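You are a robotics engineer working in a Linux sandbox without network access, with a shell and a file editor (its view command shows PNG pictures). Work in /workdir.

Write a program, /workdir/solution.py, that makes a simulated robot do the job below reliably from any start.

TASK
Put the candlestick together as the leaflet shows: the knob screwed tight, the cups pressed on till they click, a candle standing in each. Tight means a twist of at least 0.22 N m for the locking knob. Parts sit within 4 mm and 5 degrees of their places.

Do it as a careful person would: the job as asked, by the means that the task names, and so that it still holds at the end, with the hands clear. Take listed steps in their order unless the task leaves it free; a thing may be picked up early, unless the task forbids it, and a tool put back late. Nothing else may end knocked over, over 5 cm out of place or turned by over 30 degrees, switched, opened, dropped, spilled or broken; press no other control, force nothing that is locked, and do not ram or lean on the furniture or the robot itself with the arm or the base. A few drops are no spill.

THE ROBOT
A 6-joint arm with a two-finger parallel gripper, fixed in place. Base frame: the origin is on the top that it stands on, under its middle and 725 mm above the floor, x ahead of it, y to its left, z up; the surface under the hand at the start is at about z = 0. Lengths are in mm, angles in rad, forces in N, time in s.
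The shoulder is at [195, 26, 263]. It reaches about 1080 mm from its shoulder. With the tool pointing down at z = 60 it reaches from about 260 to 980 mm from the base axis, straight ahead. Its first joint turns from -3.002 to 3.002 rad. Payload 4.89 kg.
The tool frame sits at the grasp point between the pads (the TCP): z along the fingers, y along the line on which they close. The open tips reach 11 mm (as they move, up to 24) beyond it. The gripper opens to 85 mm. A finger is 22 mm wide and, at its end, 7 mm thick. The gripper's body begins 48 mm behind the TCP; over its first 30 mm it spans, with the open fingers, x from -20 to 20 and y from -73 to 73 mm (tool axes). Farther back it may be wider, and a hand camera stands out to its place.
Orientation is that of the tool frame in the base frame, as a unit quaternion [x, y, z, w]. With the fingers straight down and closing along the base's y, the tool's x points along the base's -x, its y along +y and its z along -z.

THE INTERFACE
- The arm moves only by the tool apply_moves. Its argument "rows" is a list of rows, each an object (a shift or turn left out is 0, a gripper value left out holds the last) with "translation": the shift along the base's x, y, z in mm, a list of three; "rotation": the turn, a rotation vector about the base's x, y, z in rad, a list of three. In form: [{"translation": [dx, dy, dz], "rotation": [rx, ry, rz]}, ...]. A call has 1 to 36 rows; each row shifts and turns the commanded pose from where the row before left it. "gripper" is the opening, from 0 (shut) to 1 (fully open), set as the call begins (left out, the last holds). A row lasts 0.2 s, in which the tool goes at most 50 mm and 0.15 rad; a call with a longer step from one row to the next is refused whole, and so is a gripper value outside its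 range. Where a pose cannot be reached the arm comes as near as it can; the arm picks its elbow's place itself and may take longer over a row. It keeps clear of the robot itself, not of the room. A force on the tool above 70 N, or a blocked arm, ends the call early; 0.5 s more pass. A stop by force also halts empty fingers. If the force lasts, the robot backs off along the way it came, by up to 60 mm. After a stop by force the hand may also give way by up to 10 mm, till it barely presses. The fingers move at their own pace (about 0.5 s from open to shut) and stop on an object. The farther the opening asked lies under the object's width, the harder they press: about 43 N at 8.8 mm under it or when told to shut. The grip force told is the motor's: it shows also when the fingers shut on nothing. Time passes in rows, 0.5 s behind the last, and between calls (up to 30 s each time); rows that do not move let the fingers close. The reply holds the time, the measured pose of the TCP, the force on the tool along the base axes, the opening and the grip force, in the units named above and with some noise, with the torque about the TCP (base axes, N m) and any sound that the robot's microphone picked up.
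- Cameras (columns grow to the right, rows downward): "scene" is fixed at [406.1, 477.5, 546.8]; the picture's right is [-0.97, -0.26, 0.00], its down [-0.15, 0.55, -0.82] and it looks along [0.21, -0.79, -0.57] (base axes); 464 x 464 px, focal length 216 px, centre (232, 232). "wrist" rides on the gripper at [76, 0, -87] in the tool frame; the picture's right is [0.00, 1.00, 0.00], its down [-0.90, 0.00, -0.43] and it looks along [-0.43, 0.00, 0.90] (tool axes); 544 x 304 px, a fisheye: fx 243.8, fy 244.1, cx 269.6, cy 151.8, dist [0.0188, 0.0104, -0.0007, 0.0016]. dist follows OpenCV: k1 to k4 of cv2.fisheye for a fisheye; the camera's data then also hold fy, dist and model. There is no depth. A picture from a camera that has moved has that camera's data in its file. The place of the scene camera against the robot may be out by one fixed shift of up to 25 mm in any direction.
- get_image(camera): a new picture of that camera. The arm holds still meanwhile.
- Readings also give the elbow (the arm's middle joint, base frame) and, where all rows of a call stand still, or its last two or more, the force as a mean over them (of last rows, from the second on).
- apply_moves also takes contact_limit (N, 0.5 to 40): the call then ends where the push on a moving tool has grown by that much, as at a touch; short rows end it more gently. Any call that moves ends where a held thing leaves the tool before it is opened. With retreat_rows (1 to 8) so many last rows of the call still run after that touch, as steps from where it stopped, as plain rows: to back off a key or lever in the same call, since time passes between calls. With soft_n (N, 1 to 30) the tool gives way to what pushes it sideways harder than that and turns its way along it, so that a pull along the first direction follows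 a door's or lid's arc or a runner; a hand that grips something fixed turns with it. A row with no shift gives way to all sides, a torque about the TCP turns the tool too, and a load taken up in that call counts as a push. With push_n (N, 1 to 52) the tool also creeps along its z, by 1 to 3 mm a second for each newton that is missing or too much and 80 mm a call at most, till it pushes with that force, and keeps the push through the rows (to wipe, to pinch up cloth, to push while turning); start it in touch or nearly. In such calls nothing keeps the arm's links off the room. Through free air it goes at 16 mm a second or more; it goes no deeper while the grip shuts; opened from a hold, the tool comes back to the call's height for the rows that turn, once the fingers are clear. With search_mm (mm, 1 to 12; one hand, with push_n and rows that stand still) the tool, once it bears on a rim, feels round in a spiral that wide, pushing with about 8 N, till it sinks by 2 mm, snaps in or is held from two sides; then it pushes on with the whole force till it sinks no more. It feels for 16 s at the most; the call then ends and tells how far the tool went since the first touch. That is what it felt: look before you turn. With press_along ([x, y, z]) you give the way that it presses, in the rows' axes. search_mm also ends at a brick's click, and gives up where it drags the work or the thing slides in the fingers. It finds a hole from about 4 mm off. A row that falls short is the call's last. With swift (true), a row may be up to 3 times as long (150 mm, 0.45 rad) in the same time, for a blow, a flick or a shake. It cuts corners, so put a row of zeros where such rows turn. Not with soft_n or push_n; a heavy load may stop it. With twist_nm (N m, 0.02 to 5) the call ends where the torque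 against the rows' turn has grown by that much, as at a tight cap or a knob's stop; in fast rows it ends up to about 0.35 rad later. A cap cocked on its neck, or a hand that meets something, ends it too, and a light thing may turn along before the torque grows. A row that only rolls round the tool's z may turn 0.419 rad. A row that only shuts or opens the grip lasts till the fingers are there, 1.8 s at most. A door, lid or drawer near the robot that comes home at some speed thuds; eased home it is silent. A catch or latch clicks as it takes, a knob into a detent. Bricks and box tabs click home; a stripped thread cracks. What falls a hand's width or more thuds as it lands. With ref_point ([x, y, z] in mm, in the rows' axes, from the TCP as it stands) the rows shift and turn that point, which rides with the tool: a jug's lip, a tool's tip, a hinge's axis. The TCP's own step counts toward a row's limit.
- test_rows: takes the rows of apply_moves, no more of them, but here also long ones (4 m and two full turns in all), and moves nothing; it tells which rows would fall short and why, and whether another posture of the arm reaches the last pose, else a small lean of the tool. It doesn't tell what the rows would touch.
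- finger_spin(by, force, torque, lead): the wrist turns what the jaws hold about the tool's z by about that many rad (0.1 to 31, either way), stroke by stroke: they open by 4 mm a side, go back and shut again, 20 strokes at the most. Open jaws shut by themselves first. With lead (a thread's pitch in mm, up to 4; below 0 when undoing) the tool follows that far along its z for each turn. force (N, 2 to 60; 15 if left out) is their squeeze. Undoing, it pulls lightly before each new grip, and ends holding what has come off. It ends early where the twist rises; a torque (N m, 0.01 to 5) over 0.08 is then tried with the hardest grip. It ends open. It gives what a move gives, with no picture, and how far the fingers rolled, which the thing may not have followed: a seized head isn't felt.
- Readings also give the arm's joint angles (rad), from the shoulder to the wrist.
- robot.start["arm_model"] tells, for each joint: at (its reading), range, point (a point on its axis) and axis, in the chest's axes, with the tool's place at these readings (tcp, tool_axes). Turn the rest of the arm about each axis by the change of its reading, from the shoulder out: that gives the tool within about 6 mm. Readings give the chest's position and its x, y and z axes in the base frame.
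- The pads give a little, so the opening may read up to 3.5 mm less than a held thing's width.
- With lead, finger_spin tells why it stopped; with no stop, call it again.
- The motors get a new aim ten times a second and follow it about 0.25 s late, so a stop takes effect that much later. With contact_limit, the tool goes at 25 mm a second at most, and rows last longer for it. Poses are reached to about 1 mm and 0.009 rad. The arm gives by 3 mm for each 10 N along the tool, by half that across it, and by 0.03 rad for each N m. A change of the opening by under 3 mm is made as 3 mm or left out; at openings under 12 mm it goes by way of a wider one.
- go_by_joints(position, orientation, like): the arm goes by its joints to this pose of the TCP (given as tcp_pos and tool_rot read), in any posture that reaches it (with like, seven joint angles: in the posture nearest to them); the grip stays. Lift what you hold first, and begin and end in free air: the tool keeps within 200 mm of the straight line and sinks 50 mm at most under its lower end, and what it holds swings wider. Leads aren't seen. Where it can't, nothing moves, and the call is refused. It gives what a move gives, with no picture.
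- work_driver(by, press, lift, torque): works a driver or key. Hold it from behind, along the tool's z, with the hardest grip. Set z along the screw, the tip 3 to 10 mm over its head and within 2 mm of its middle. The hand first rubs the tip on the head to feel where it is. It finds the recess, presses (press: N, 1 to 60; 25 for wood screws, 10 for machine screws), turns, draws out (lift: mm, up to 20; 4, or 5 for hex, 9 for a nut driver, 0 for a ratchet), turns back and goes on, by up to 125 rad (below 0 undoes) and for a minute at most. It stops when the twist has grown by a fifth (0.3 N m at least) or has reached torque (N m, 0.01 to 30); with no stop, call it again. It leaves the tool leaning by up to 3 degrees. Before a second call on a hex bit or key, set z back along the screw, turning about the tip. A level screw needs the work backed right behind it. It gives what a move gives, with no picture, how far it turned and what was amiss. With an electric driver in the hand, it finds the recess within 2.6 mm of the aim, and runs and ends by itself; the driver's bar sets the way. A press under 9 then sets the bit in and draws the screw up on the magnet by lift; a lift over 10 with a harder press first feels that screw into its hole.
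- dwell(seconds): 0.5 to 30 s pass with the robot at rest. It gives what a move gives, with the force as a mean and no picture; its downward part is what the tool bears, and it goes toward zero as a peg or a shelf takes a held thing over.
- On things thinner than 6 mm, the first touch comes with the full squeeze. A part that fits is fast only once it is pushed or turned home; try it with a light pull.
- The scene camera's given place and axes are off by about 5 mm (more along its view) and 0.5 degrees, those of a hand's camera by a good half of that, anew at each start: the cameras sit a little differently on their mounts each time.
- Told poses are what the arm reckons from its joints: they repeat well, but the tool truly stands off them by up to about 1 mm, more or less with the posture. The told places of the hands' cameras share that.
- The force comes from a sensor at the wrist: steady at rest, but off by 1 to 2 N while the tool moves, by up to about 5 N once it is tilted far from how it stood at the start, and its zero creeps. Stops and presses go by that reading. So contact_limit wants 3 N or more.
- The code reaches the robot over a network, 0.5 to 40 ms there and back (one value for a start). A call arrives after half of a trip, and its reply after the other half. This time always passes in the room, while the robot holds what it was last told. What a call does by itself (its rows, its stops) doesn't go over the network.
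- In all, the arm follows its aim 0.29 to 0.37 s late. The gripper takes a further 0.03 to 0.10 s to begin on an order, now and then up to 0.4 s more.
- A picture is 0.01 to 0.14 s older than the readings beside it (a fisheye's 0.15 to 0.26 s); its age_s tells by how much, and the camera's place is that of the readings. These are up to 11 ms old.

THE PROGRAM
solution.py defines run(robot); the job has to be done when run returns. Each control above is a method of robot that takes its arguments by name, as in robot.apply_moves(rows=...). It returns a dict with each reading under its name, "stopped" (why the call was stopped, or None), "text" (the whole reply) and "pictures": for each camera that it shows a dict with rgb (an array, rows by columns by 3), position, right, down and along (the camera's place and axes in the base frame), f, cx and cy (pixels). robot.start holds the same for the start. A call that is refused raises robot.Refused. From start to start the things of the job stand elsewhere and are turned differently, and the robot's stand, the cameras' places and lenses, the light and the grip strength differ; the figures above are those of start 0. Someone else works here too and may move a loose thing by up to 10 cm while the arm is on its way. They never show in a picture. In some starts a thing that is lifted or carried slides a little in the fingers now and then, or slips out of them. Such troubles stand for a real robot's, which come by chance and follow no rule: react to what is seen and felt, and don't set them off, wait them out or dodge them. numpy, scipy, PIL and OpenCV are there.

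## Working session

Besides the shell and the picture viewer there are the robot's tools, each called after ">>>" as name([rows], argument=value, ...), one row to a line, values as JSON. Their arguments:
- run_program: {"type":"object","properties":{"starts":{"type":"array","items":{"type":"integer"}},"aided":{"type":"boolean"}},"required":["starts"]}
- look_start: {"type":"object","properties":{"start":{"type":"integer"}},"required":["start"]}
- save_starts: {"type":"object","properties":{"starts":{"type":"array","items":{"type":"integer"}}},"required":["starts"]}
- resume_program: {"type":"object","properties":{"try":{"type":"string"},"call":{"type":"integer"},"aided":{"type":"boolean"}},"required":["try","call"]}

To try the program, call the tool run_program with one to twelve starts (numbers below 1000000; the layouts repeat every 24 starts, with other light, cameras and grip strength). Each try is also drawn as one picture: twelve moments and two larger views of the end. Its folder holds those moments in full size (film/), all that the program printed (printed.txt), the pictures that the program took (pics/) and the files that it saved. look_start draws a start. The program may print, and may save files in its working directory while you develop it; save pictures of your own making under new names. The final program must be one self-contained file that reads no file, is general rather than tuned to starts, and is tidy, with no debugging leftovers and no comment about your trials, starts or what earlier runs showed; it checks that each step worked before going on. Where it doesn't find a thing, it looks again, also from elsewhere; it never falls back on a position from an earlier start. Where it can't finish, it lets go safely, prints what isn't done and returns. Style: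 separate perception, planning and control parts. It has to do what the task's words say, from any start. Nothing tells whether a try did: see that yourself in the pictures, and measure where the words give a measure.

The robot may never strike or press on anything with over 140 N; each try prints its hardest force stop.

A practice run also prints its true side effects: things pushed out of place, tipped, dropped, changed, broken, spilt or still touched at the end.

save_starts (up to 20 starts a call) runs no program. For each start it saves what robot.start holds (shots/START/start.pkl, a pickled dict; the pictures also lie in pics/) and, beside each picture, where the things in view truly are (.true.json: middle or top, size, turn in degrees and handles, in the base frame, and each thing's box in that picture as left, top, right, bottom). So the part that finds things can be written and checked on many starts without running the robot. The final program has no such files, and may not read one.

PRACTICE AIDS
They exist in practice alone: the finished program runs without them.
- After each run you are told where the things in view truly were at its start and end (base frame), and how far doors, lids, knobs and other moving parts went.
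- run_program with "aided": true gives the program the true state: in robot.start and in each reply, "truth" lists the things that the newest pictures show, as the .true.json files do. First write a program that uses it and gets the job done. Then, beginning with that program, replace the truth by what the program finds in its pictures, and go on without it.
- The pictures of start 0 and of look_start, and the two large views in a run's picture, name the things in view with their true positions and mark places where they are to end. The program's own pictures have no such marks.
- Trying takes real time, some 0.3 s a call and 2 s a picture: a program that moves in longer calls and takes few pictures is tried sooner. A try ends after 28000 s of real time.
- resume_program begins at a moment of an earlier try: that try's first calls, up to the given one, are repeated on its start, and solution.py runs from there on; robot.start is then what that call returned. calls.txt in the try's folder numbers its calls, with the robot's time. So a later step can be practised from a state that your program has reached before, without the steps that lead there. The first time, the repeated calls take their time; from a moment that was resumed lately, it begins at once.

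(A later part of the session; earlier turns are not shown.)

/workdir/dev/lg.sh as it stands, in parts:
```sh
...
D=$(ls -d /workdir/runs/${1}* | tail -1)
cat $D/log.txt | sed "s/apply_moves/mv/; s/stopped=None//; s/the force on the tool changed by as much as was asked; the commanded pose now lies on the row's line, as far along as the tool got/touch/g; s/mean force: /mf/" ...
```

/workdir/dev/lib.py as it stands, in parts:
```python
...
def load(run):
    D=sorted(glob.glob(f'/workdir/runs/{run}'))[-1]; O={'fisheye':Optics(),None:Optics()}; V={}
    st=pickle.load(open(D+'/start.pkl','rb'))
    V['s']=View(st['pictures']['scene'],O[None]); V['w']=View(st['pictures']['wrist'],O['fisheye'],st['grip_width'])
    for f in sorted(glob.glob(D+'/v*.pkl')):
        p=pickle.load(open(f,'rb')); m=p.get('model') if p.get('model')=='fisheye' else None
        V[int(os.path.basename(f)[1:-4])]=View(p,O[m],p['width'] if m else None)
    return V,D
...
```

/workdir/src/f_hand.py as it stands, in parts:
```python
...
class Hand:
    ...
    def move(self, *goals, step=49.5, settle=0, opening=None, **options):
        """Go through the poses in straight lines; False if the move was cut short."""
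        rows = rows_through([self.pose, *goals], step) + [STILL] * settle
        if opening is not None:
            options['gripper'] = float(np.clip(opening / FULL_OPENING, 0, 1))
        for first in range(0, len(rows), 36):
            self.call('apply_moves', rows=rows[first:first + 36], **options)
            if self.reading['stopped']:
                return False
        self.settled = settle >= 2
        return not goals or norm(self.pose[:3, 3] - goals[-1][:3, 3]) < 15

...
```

View /workdir/view/a.png

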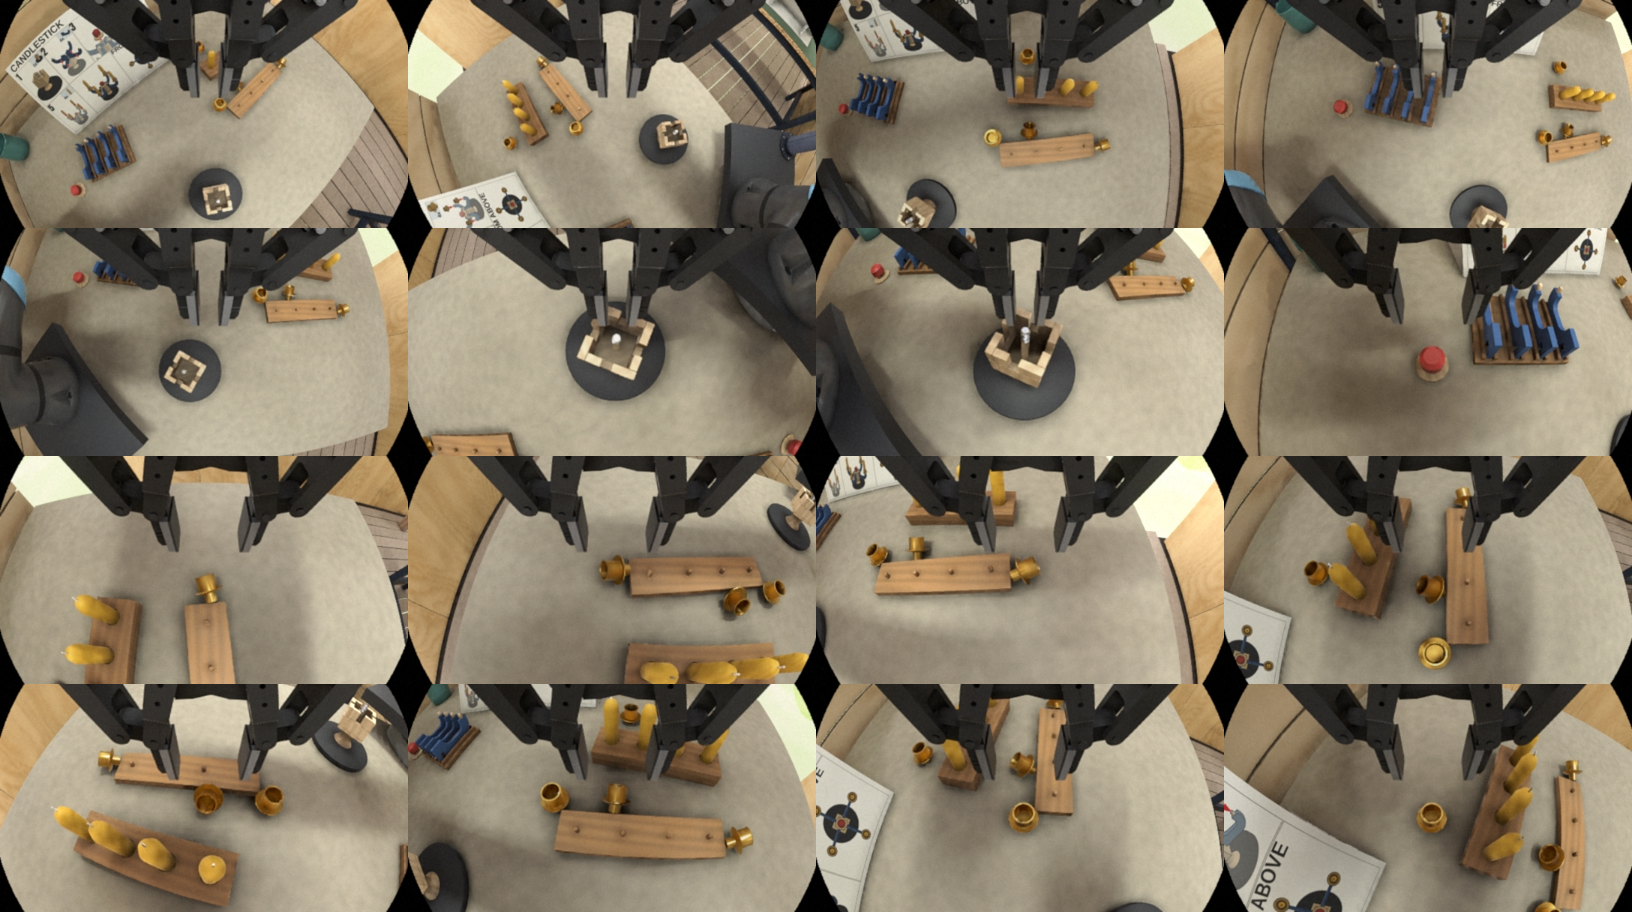

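```bash
cd /workdir; grep -h -E "finger_spin" runs/0*/log.txt | cut -c1-420; echo; grep -E "twist_nm|push_n" runs/010_start9/log.txt | sed "s/apply_moves/mv/" | cut -c1-300
```

```text
[89] t=163.7 finger_spin 0 {'by': 12, 'force': 20, 'torque': 0.3, 'lead': 1.25} p=[524.8, -45.0, 142.6] F=[0.3, 0.2, 0.8] M=[-0.02, 0.03, 0.01] w=48.0 g=0.1 stopped=None mean force: [0.14, 0.15, 0.8] | fingers rolled: 12.008 | strokes: 5
[92] t=215.3 finger_spin 0 {'by': 12, 'force': 20, 'torque': 0.3, 'lead': 1.25} p=[524.3, -46.0, 140.0] F=[0.4, -0.2, 0.2] M=[0.02, 0.07, 0.01] w=47.7 g=0.1 stopped=None mean force: [0.42, 0.04, 0.3] | fingers rolled: 12.008 | strokes: 5
[95] t=267.5 finger_spin 0 {'by': 12, 'force': 20, 'torque': 0.3, 'lead': 1.25} p=[524.2, -44.4, 137.9] F=[0.6, 0.4, -0.3] M=[-0.06, 0.07, -0.01] w=47.7 g=0.0 stopped=None mean force: [0.72, 0.41, -0.09] | fingers rolled: 12.008 | strokes: 5
[51] t=220.2 finger_spin 0 {'by': 6, 'force': 20, 'torque': 0.3, 'lead': 1.25} p=[524.3, -44.1, 137.8] F=[0.1, 0.1, 0.3] M=[-0.02, 0.0, 0.0] w=48.3 g=0.0 stopped=the twist at the wrist rose to the torque asked for mean force: [0.18, 0.01, 0.37] | fingers rolled: 0.244 | strokes: 2 | stopped: the twist at the wrist rose to the torque asked for

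[1] t=108.5 mv 2 {'push_n': 12, 'search_mm': 2} p=[522.7, 0.1, 94.5] F=[0.3, -0.7, 2.1] M=[0.08, 0.02, 0.02] w=9.9 g=29.9 stopped=stopped in row 2: it sank and bears again, or is held from two sides; the commanded pose is now the measured one mean force: [-0.44, 0.55, 5.96] | the tool went since the
[10] t=126.0 mv 12 {'twist_nm': 0.08} p=[525.1, -45.2, 147.4] F=[0.3, -0.4, 0.6] M=[0.08, 0.08, 0.0] w=32.3 g=30.0 stopped=None 
[16] t=137.2 mv 12 {'twist_nm': 0.08} p=[525.1, -44.7, 146.6] F=[0.0, 2.7, 2.2] M=[-0.01, 0.03, 0.04] w=32.3 g=29.4 stopped=None 
[20] t=147.8 mv 12 {'twist_nm': 0.08} p=[525.7, -44.5, 145.1] F=[2.1, 3.1, 2.8] M=[0.03, 0.12, 0.05] w=32.6 g=29.9 stopped=None 
[24] t=157.6 mv 12 {'twist_nm': 0.08} p=[525.3, -44.6, 143.6] F=[1.0, 2.7, 1.1] M=[-0.06, -0.03, 0.02] w=32.0 g=29.8 stopped=None 
[30] t=168.8 mv 12 {'twist_nm': 0.08} p=[525.6, -44.5, 142.4] F=[1.8, 2.3, 0.5] M=[-0.02, 0.04, 0.04] w=32.6 g=29.1 stopped=None 
[34] t=177.8 mv 12 {'twist_nm': 0.08} p=[525.5, -44.5, 141.4] F=[0.9, 2.7, 0.4] M=[-0.06, -0.03, 0.03] w=32.0 g=29.3 stopped=None 
[38] t=186.8 mv 12 {'twist_nm': 0.08} p=[525.5, -44.6, 140.1] F=[1.4, 2.9, 0.3] M=[-0.04, 0.08, 0.04] w=32.3 g=29.8 stopped=None 
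[44] t=197.2 mv 12 {'twist_nm': 0.08} p=[525.2, -44.7, 139.0] F=[1.4, 2.2, 0.7] M=[0.02, 0.06, 0.03] w=32.6 g=29.8 stopped=None 
[48] t=205.3 mv 12 {'twist_nm': 0.08} p=[524.2, -44.3, 137.8] F=[-0.6, 0.6, 0.9] M=[-0.08, 0.01, -0.27] w=32.6 g=29.2 stopped=stopped in row 11: the torque grew by the amount asked; the commanded pose is now the measured one stopped in row 11: the torque grew by the amount asked; the commanded pose 
[65] t=237.8 mv 5 {'push_n': 6} p=[633.2, -41.3, 144.4] F=[-0.2, 1.1, 6.7] M=[-0.03, 0.18, 0.02] w=26.9 g=30.4 stopped=None mean force: [0.19, 0.79, 4.08]
[68] t=240.5 mv 5 {'push_n': 10} p=[633.6, -41.3, 144.2] F=[-1.3, 1.8, 10.1] M=[0.06, 0.2, 0.01] w=26.9 g=29.5 stopped=None mean force: [-0.68, 1.14, 8.84]
[71] t=243.2 mv 5 {'push_n': 14} p=[633.6, -41.3, 144.0] F=[0.4, 0.6, 13.8] M=[0.0, 0.12, 0.01] w=26.9 g=30.0 stopped=None mean force: [0.28, 0.88, 12.99]
[74] t=245.9 mv 5 {'push_n': 18} p=[633.6, -41.4, 142.3] F=[-1.0, 1.6, 16.3] M=[-0.07, 0.06, 0.03] w=26.9 g=29.7 stopped=None mean force: [-0.33, 1.34, 15.45]
[77] t=248.6 mv 5 {'push_n': 24} p=[633.6, -41.3, 141.3] F=[-1.9, 4.3, 23.4] M=[0.02, 0.18, -0.02] w=26.9 g=29.6 stopped=None mean force: [-2.03, 3.12, 21.59] | heard: snap
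[93] t=270.9 mv 2 {'push_n': 22, 'search_mm': 2} p=[521.2, 62.5, 134.4] F=[1.2, -0.4, 3.4] M=[-0.06, 0.13, -0.02] w=37.8 g=30.0 stopped=stopped in row 2: it sank and bears again, or is held from two sides; the commanded pose is now the measured one mean force: [0.18, 0.26, 8.81] | the tool went sinc
[112] t=317.2 mv 2 {'push_n': 10, 'search_mm': 2} p=[524.0, 66.1, 182.5] F=[-0.8, -0.4, 8.2] M=[-0.2, 0.19, -0.03] w=19.8 g=29.9 stopped=None mean force: [0.32, 0.51, 8.0] | the tool went since the first touch: [1.7, 0.6, -0.3]
```

```bash
cd /workdir; grep -h -E "contact_limit|push_n" runs/008_start9/log.txt runs/009_start9/log.txt | sed "s/apply_moves/mv/; s/the force on the tool changed by as much as was asked; the commanded pose now lies on the row's line, as far along as the tool got/touch/g" | cut -c1-330; python3 - <<'E'
import pickle
s=pickle.load(open('/workdir/shots/0/start.pkl','rb'))
print(s.keys()); print(s['text'][:600])
E
```

```text
[22] t=38.8 mv 11 {'contact_limit': 6} p=[480.7, -46.9, 93.7] F=[-0.1, 0.1, 1.4] M=[-0.01, 0.02, 0.0] w=9.9 g=29.9 stopped=stopped in row 11: touch stopped in row 11: touch
[39] t=58.6 mv 11 {'contact_limit': 6} p=[526.7, -90.5, 105.9] F=[1.9, 0.5, -4.2] M=[-0.24, -0.06, -0.03] w=9.9 g=29.3 stopped=stopped in row 10: touch stopped in row 10: touch
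[56] t=80.0 mv 11 {'contact_limit': 6} p=[568.7, -43.0, 96.3] F=[0.1, 0.6, 1.2] M=[-0.09, -0.03, 0.01] w=9.9 g=29.6 stopped=stopped in row 11: touch stopped in row 11: touch
[73] t=104.0 mv 11 {'contact_limit': 6} p=[522.4, -1.7, 116.8] F=[0.8, 0.0, 1.2] M=[0.05, 0.06, 0.01] w=9.9 g=29.5 stopped=stopped in row 8: touch stopped in row 8: touch
[86] t=119.8 mv 9 {'contact_limit': 6} p=[524.0, -44.6, 145.6] F=[0.3, -0.1, 0.3] M=[0.02, 0.05, 0.02] w=32.3 g=29.7 stopped=stopped in row 8: touch stopped in row 8: touch
[1] t=108.4 mv 2 {'push_n': 12, 'search_mm': 2} p=[522.7, 0.1, 94.5] F=[0.0, 0.0, 2.1] M=[0.04, 0.03, 0.02] w=9.9 g=29.9 stopped=stopped in row 2: it sank and bears again, or is held from two sides; the commanded pose is now the measured one mean force: [-0.41, 0.57, 6.04] | the tool went since the first touch: [0.3, 1.8, -22.3]
dict_keys(['stopped', 'text', 'time', 'tcp_pos', 'tool_rot', 'force', 'torque', 'grip_width', 'grip_force', 'joint angles', 'elbow', 'chest position', 'chest axes', 'pictures', 'arm_model'])
time: 0.0
tcp_pos: [282.7, -442.7, 318.0]
tool_rot: [0.0, 1.0, -0.001, 0.0]
force: [0.0, 0.0, 0.0]
torque: [0.0, 0.0, 0.0]
grip_width: 85.2
grip_force: 0.1
joint angles: [-1.379, 0.016, 0.0, 1.888, 1.904, 1.571, -1.379]
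elbow: [68.2, -4.9, 688.0]
chest position: [-0.0, 0.0, 263.0]
chest axes: [[1.0, 0.0004, 0.0], [-0.0004, 1.0, 0.0], [0.0, 0.0, 1.0]]
```

```bash
cd /workdir; cat dev/t8.py; grep -h -i "test" runs/00[4-7]*/printed.txt runs/00[4-7]*/log.txt 2>/dev/null | cut -c1-400 | sort | uniq -c | sort -rn | head -8; python3 - <<'E'
import pickle
s=pickle.load(open('/workdir/shots/0/start.pkl','rb'))
for j in s['arm_model']['joints'] if 'joints' in s['arm_model'] else s['arm_model'].items(): print(j)
E
grep -h -i -B1 -A3 "fall short" runs/00*/printed.txt | head -20 | cut -c1-500
```

```text
from lib import *
for run in sys.argv[1:]:
    V,D=load(run); T=pickle.load(open(D+'/truth.pkl','rb')); st=pickle.load(open(D+'/start.pkl','rb'))
    O=V[2].optics; _,O.cast,_,leaf=pickle.load(open(D+'/cal.pkl','rb')); e=[t for t in T if 'foot' in t['name']][0]
    for off in ((10,-8),):
        O.error=np.eye(4); t0=time.time()
        g=calibrate_on_foot([V[13],V[15],V[17]],upright(*(np.array(e['centre'][:2])+off)))
        print(run,round(g.quality,2),g.pose[:3,3]-[*e['centre'][:2],0],round((np.degrees(bearing(g.pose[:3,0]))-e['yaw']+45)%90-45,1),O.error[:3,3],np.degrees(turn_vector(O.error[:3,:3])),round(time.time()-t0,1))
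    pickle.dump((O.error,O.cast,g.pose,leaf),open(D+'/cal.pkl','wb'))
('at', [-1.37916, 0.01518, 0.0, 1.8888, 1.90485, 1.57115, -1.37881])
('range', [[-2.96706, 2.96706], [-1.65806, 1.95477], [0.0, 0.0], [0.03491, 2.86234], [-1.15192, 4.76475], [-2.96706, 2.96706], [-3.05433, 3.05433]])
('point', [[60.0, 0.0, 0.0], [195.5, 26.3, 0.0], [195.5, 26.3, 0.0], [68.1, -5.0, 425.0], [138.7, -368.6, 296.8], [263.4, -344.5, 296.8], [282.4, -442.7, 196.9]])
('axis', [[0.0, 0.0, 1.0], [0.9817, 0.1905, 0.0], [0.0, 0.0, 0.0], [0.9817, 0.1905, 0.0], [-0.9817, -0.1905, 0.0], [-0.1905, 0.9817, -0.001], [-0.0002, -0.001, -1.0]])
('slides', [False, False, False, False, False, False, False])
('tcp', [282.4, -442.9, 54.9])
('tool_axes', [[-1.0, 0.0002, 0.0002], [0.0002, 1.0, -0.001], [-0.0002, -0.001, -1.0]])
[599.5, 99.8, 41.1] [0.5, 0.0, 0.3]
{'stopped': None, 'text': "would fall short: row 1, 2 (row 1: the arm would meet the robot's body; short by 218.0 mm and 0.0 rad; no clear posture reaches the last pose from here)", 'would fall short': "row 1, 2 (row 1: the arm would meet the robot's body; short by 218.0 mm and 0.0 rad; no clear posture reaches the last pose from here)", 'pictures': {}}
```

```bash
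cd /workdir; cat dev/t6.py dev/t7.py | cut -c1-260; ls runs/005_start9 runs/004_start16; head -c 1500 runs/005_start9/printed.txt; python3 - <<'E'
import pickle
for s in (1,3,8,13,21):
    st=pickle.load(open(f'/workdir/shots/{s}/start.pkl','rb')); m=st['arm_model']
    print(s,m['point'][0],m['range'][6],st['chest position'],st['chest axes'][0])
E
```

```text
from lib import *
def middle(shape,p): return carry(p,shape.middle)
for run in sys.argv[1:]:
    V,D=load(run); T=pickle.load(open(D+'/truth.pkl','rb')); st=pickle.load(open(D+'/start.pkl','rb'))
    W=[V[k] for k in (2,4,7,9,11)]; t0=time.time()
    W[0].optics.learn_cast(W[:2],st['tcp_pos']); V['s'].optics.learn_cast([V['s']],st['tcp_pos']); print(run,W[0].optics.cast,V['s'].optics.cast)
    def show(name,shape,n=3,**k):
            t0=time.time(); L=ch.spot(shape,least=0.08,**k); out=[]
            for s,p in L[:n]:
                m=middle(shape,p); c=[t for t in T if t['name']==name]
                e=min(c,key=lambda t:norm(m[:2]-t['centre'][:2])) if c else None
                out.append(f"{s:.2f}"+(f" e{norm(m[:2]-e['centre'][:2]):.0f}" if e else '')+(f"/{(np.degrees(bearing(p[:3,0]))-e['yaw']+90)%180-90:.0f}" if e and shape.period else ''))
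            print(f'  {name[-6:]}:',' | '.join(out),end=''); return L
    ch=Chart([V['s'],V['w'],V[2],V[4]],STAND); t0=time.time(); leaf=find_leaflet(ch); c=[t for t in T if t['name']=='leaflet']
    print('  leaflet',round(time.time()-t0,1),leaf is not None and (d6(upright(*c[0]['centre'][:2],0,deg(c[0]['yaw']+90)),leaf)[[0,1,5]] if c else leaf[:2,3]),end='')
    ch.cover([(LEAFLET,leaf)]); L=show('candlestick foot',FOOT.plate,2); show('taper candle',CANDLE,2,height=6); show('candlestick arm',ARM,2,height=12); print()
    p=L[0][1]; t0=time.time()
    F=[fit_shape(FOOT,upright(*p[:2,3],0,deg(y)),[V[13]],[10,10,0,0,0,.2],windows=(12,8,5,3,2)) for y in range(0,90,15)]; f=max(F,key=lambda f:f.share)
    g=fit_shape(FOOT,f.pose,[V[13],V[15],V[17]],[5,5,1,0,0,.1],windows=(8,6,4,3,2,1.5,1.5),calibrate=True); e=[t for t in T if 'foot' in t['name']][0]
    print('  foot',[round(f.share,2) for f in F],round(g.share,2),g.pose[:3,3]-[*e['centre'][:2],0],round((np.degrees(bearing(g.pose[:3,0]))-e['yaw']+45)%90-45,1),W[0].optics.error[:3,3],round(time.time()-t0,1))
    pickle.dump((W[0].optics.error,W[0].optics.cast,g.pose,leaf),open(D+'/cal.pkl','wb'))
    ch=Chart(W+[V[13],V[15],V[17]],STAND+[(LEAFLET,leaf),(FOOT,g.pose)])
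    L=show('taper candle',CANDLE,6,height=6); show('candlestick arm',ARM,6,height=12); print()
    show('locking knob',KNOB,2); show('cup holder',CUP_RACK,2)
    ch.cover([(CANDLE,p) for s,p in L[:4]]); show('candle cup',CUP,6); print()
from lib import *
ims=[]
for s in (4,7,17,20):
    st=pickle.load(open(f'/workdir/shots/{s}/start.pkl','rb')); T=layout(s); t=[t for t in T if t['name']=='leaflet'][0]
    L=upright(*t['centre'][:2],0,deg(t['yaw']+90))
    for c in ('scene',):
        v=View(st['pictures'][c],Optics()); im=cv2.resize(v.rgb[...,::-1].copy(),None,fx=2,fy=2)
        C=np.array([(-96,-210,0),(-96,210,0),(90,210,265),(90,-210,265)])
        for a,b in zip(C,np.roll(C,-1,0)):
            for u in v.project(carry(L,np.linspace(a,b,40)))*2+.5: cv2.circle(im,(int(u[0]),int(u[1])),1,(0,0,255),-1)
        u=(v.project(carry(L,[0,0,130]))*2).astype(int); x0,y0=np.clip(u-200,0,528); ims.append(im[y0:y0+400,x0:x0+400])
mont(ims,4,'/workdir/view/a.png')
runs/004_start16:
arm0.pkl
arm0.png
arm1.pkl
arm1.png
arm2.pkl
arm2.png
arm3.pkl
arm3.png
calls.txt
candle0.pkl
candle0.png
candle1.pkl
candle1.png
candle2.pkl
candle2.png
cup0.pkl
cup0.png
cup1.pkl
cup1.png
cup2.pkl
cup2.png
film
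film.png
foot0.pkl
foot0.png
foot1.pkl
foot1.png
foot2.pkl
foot2.png
foot3.pkl
foot3.png
knob0.pkl
knob0.png
knob1.pkl
knob1.png
knob2.pkl
knob2.png
leaf0.pkl
leaf0.png
leaf1.pkl
leaf1.png
leaf2.pkl
leaf2.png
leaf3.pkl
leaf3.png
leaf4.pkl
leaf4.png
leaf5.pkl
leaf5.png
leaf6.pkl
leaf6.png
leaf7.pkl
leaf7.png
pics
printed.txt
solution.py

runs/005_start9:
arm0.pkl
arm0.png
arm1.pkl
arm1.png
arm2.pkl
arm2.png
arm3.pkl
arm3.png
arm4.pkl
arm4.png
arm5.pkl
arm5.png
arm6.pkl
arm6.png
arm7.pkl
arm7.png
arm8.pkl
arm8.png
calls.txt
candle0.pkl
candle0.png
candle1.pkl
candle1.png
candle2.pkl
candle2.png
candle3.pkl
candle3.png
candle4.pkl
candle4.png
candle5.pkl
candle5.png
cup0.pkl
cup0.png
cup1.pkl
cup1.png
cup2.pkl
cup2.png
cup3.pkl
cup3.png
cup4.pkl
cup4.png
cup5.pkl
cup5.png
film
film.png
foot00.pkl
foot00.png
foot01.pkl
foot01.png
foot02.pkl
foot02.png
foot03.pkl
foot03.png
foot04.pkl
foot04.png
foot05.pkl
foot05.png
foot06.pkl
foot06.png
foot07.pkl
foot07.png
foot08.pkl
foot08.png
foot09.pkl
foot09.png
foot10.pkl
foot10.png
foot11.pkl
foot11.png
foot12.pkl
foot12.png
foot13.pkl
foot13.png
knob0.pkl
knob0.png
knob1.pkl
knob1.png
knob2.pkl
knob2.png
knob3.pkl
knob3.png
knob4.pkl
knob4.png
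knob5.pkl
knob5.png
pics
printed.txt
solution.py
[ 76.25  -0.3  -86.51] [ 7.655e+01 -2.000e-02 -8.602e+01] [-0.01  0.7  -0.68] [-0.4292 -0.005   0.9032] [-0.0041  0.9999  0.0035]
[ 76.22   0.13 -86.19] [ 76.99   1.35 -85.82] [ 0.69  0.89 -0.47] [-0.4303 -0.0043  0.9026] [-0.0029  1.      0.0034]
[ 76.64  -0.09 -86.04] [ 76.05   1.32 -85.72] [ 0.66  0.07 -0.47] [-0.4303 -0.0066  0.9026] [-0.0048  1.      0.0051]
[ 76.97   0.15 -86.15] [ 76.5    0.7  -86.22] [ 0.31  0.4  -0.07] [-0.4286 -0.002   0.9035] [-0.0012  1.      0.0017]
[ 7.653e+01  5.000e-02 -8.610e+01] [ 75.74   0.8  -86.02] [-0.04  0.83 -0.28] [-0.4279 -0.0021  0.9039] [-1.000e-04  9.999e-01  2.200e-03]
[ 76.22   0.28 -86.29] [ 75.5    0.15 -86.12] [ 0.19  0.61 -0.28] [-0.4272 -0.0018  0.9041] [0.0015 1.     0.0027]
[ 76.12   0.12 -86.22] [ 75.68  -0.36 -86.62] [0.49 0.9  0.32] [-0.4279 -0.0031  0.9038] [-0.0022  1.      0.0023]
[ 76.17   0.28 -86.32] [ 75.82   0.49 -85.97] [-0.02  0.29 -0.42] [-0.4296 -0.0018  0.9031] [-4.0e-04  1.0e+00  1.9e-03]
[ 76.49  -0.15 -86.36] [ 76.33   1.8  -85.89] [ 0.19  1.2  -0.42] [-0.4318 -0.0062  0.902 ] [-0.0065  1.      0.0038]
[ 76.35  -0.34 -86.22] [ 76.12  -0.29 -86.18] [ 0.08  0.31 -0.32] [-4.272e-01 -2.000e-04  9.042e-01] [-0.0027  1.     -0.001 ]
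[ 76.44  -0.14 -86.49] [ 77.63   0.72 -86.77] [ 0.63  1.09 -0.52] [-0.4311 -0.0022  0.9024] [-3.9e-03  1.0e+00  6.0e-04]
[ 76.87   0.22 -86.72] [ 76.5   0.9 -86.1] [ 0.61  0.7  -0.72] [-0.4271  0.0016  0.9042] [-0.0026  1.     -0.0029]
[ 7.698e+01  5.000e-02 -8.649e+01] [ 76.81   1 [60.0, 0.0, 0.0] [-3.05433, 3.05433] [-0.0, 0.1, 263.1] [1.0, 0.0004, 0.0]
3 [60.0, 0.0, 0.0] [-3.05433, 3.05433] [-0.1, 0.1, 263.0] [1.0, 0.0, 0.0]
8 [60.0, 0.0, 0.0] [-3.05433, 3.05433] [-0.0, -0.1, 263.0] [1.0, 0.0, 0.0]
13 [60.0, 0.0, 0.0] [-3.05433, 3.05433] [0.1, 0.2, 263.1] [1.0, 0.0, 0.0]
21 [60.0, 0.0, 0.0] [-3.05433, 3.05433] [0.1, -0.1, 263.1] [1.0, -0.0002, 0.0]
```

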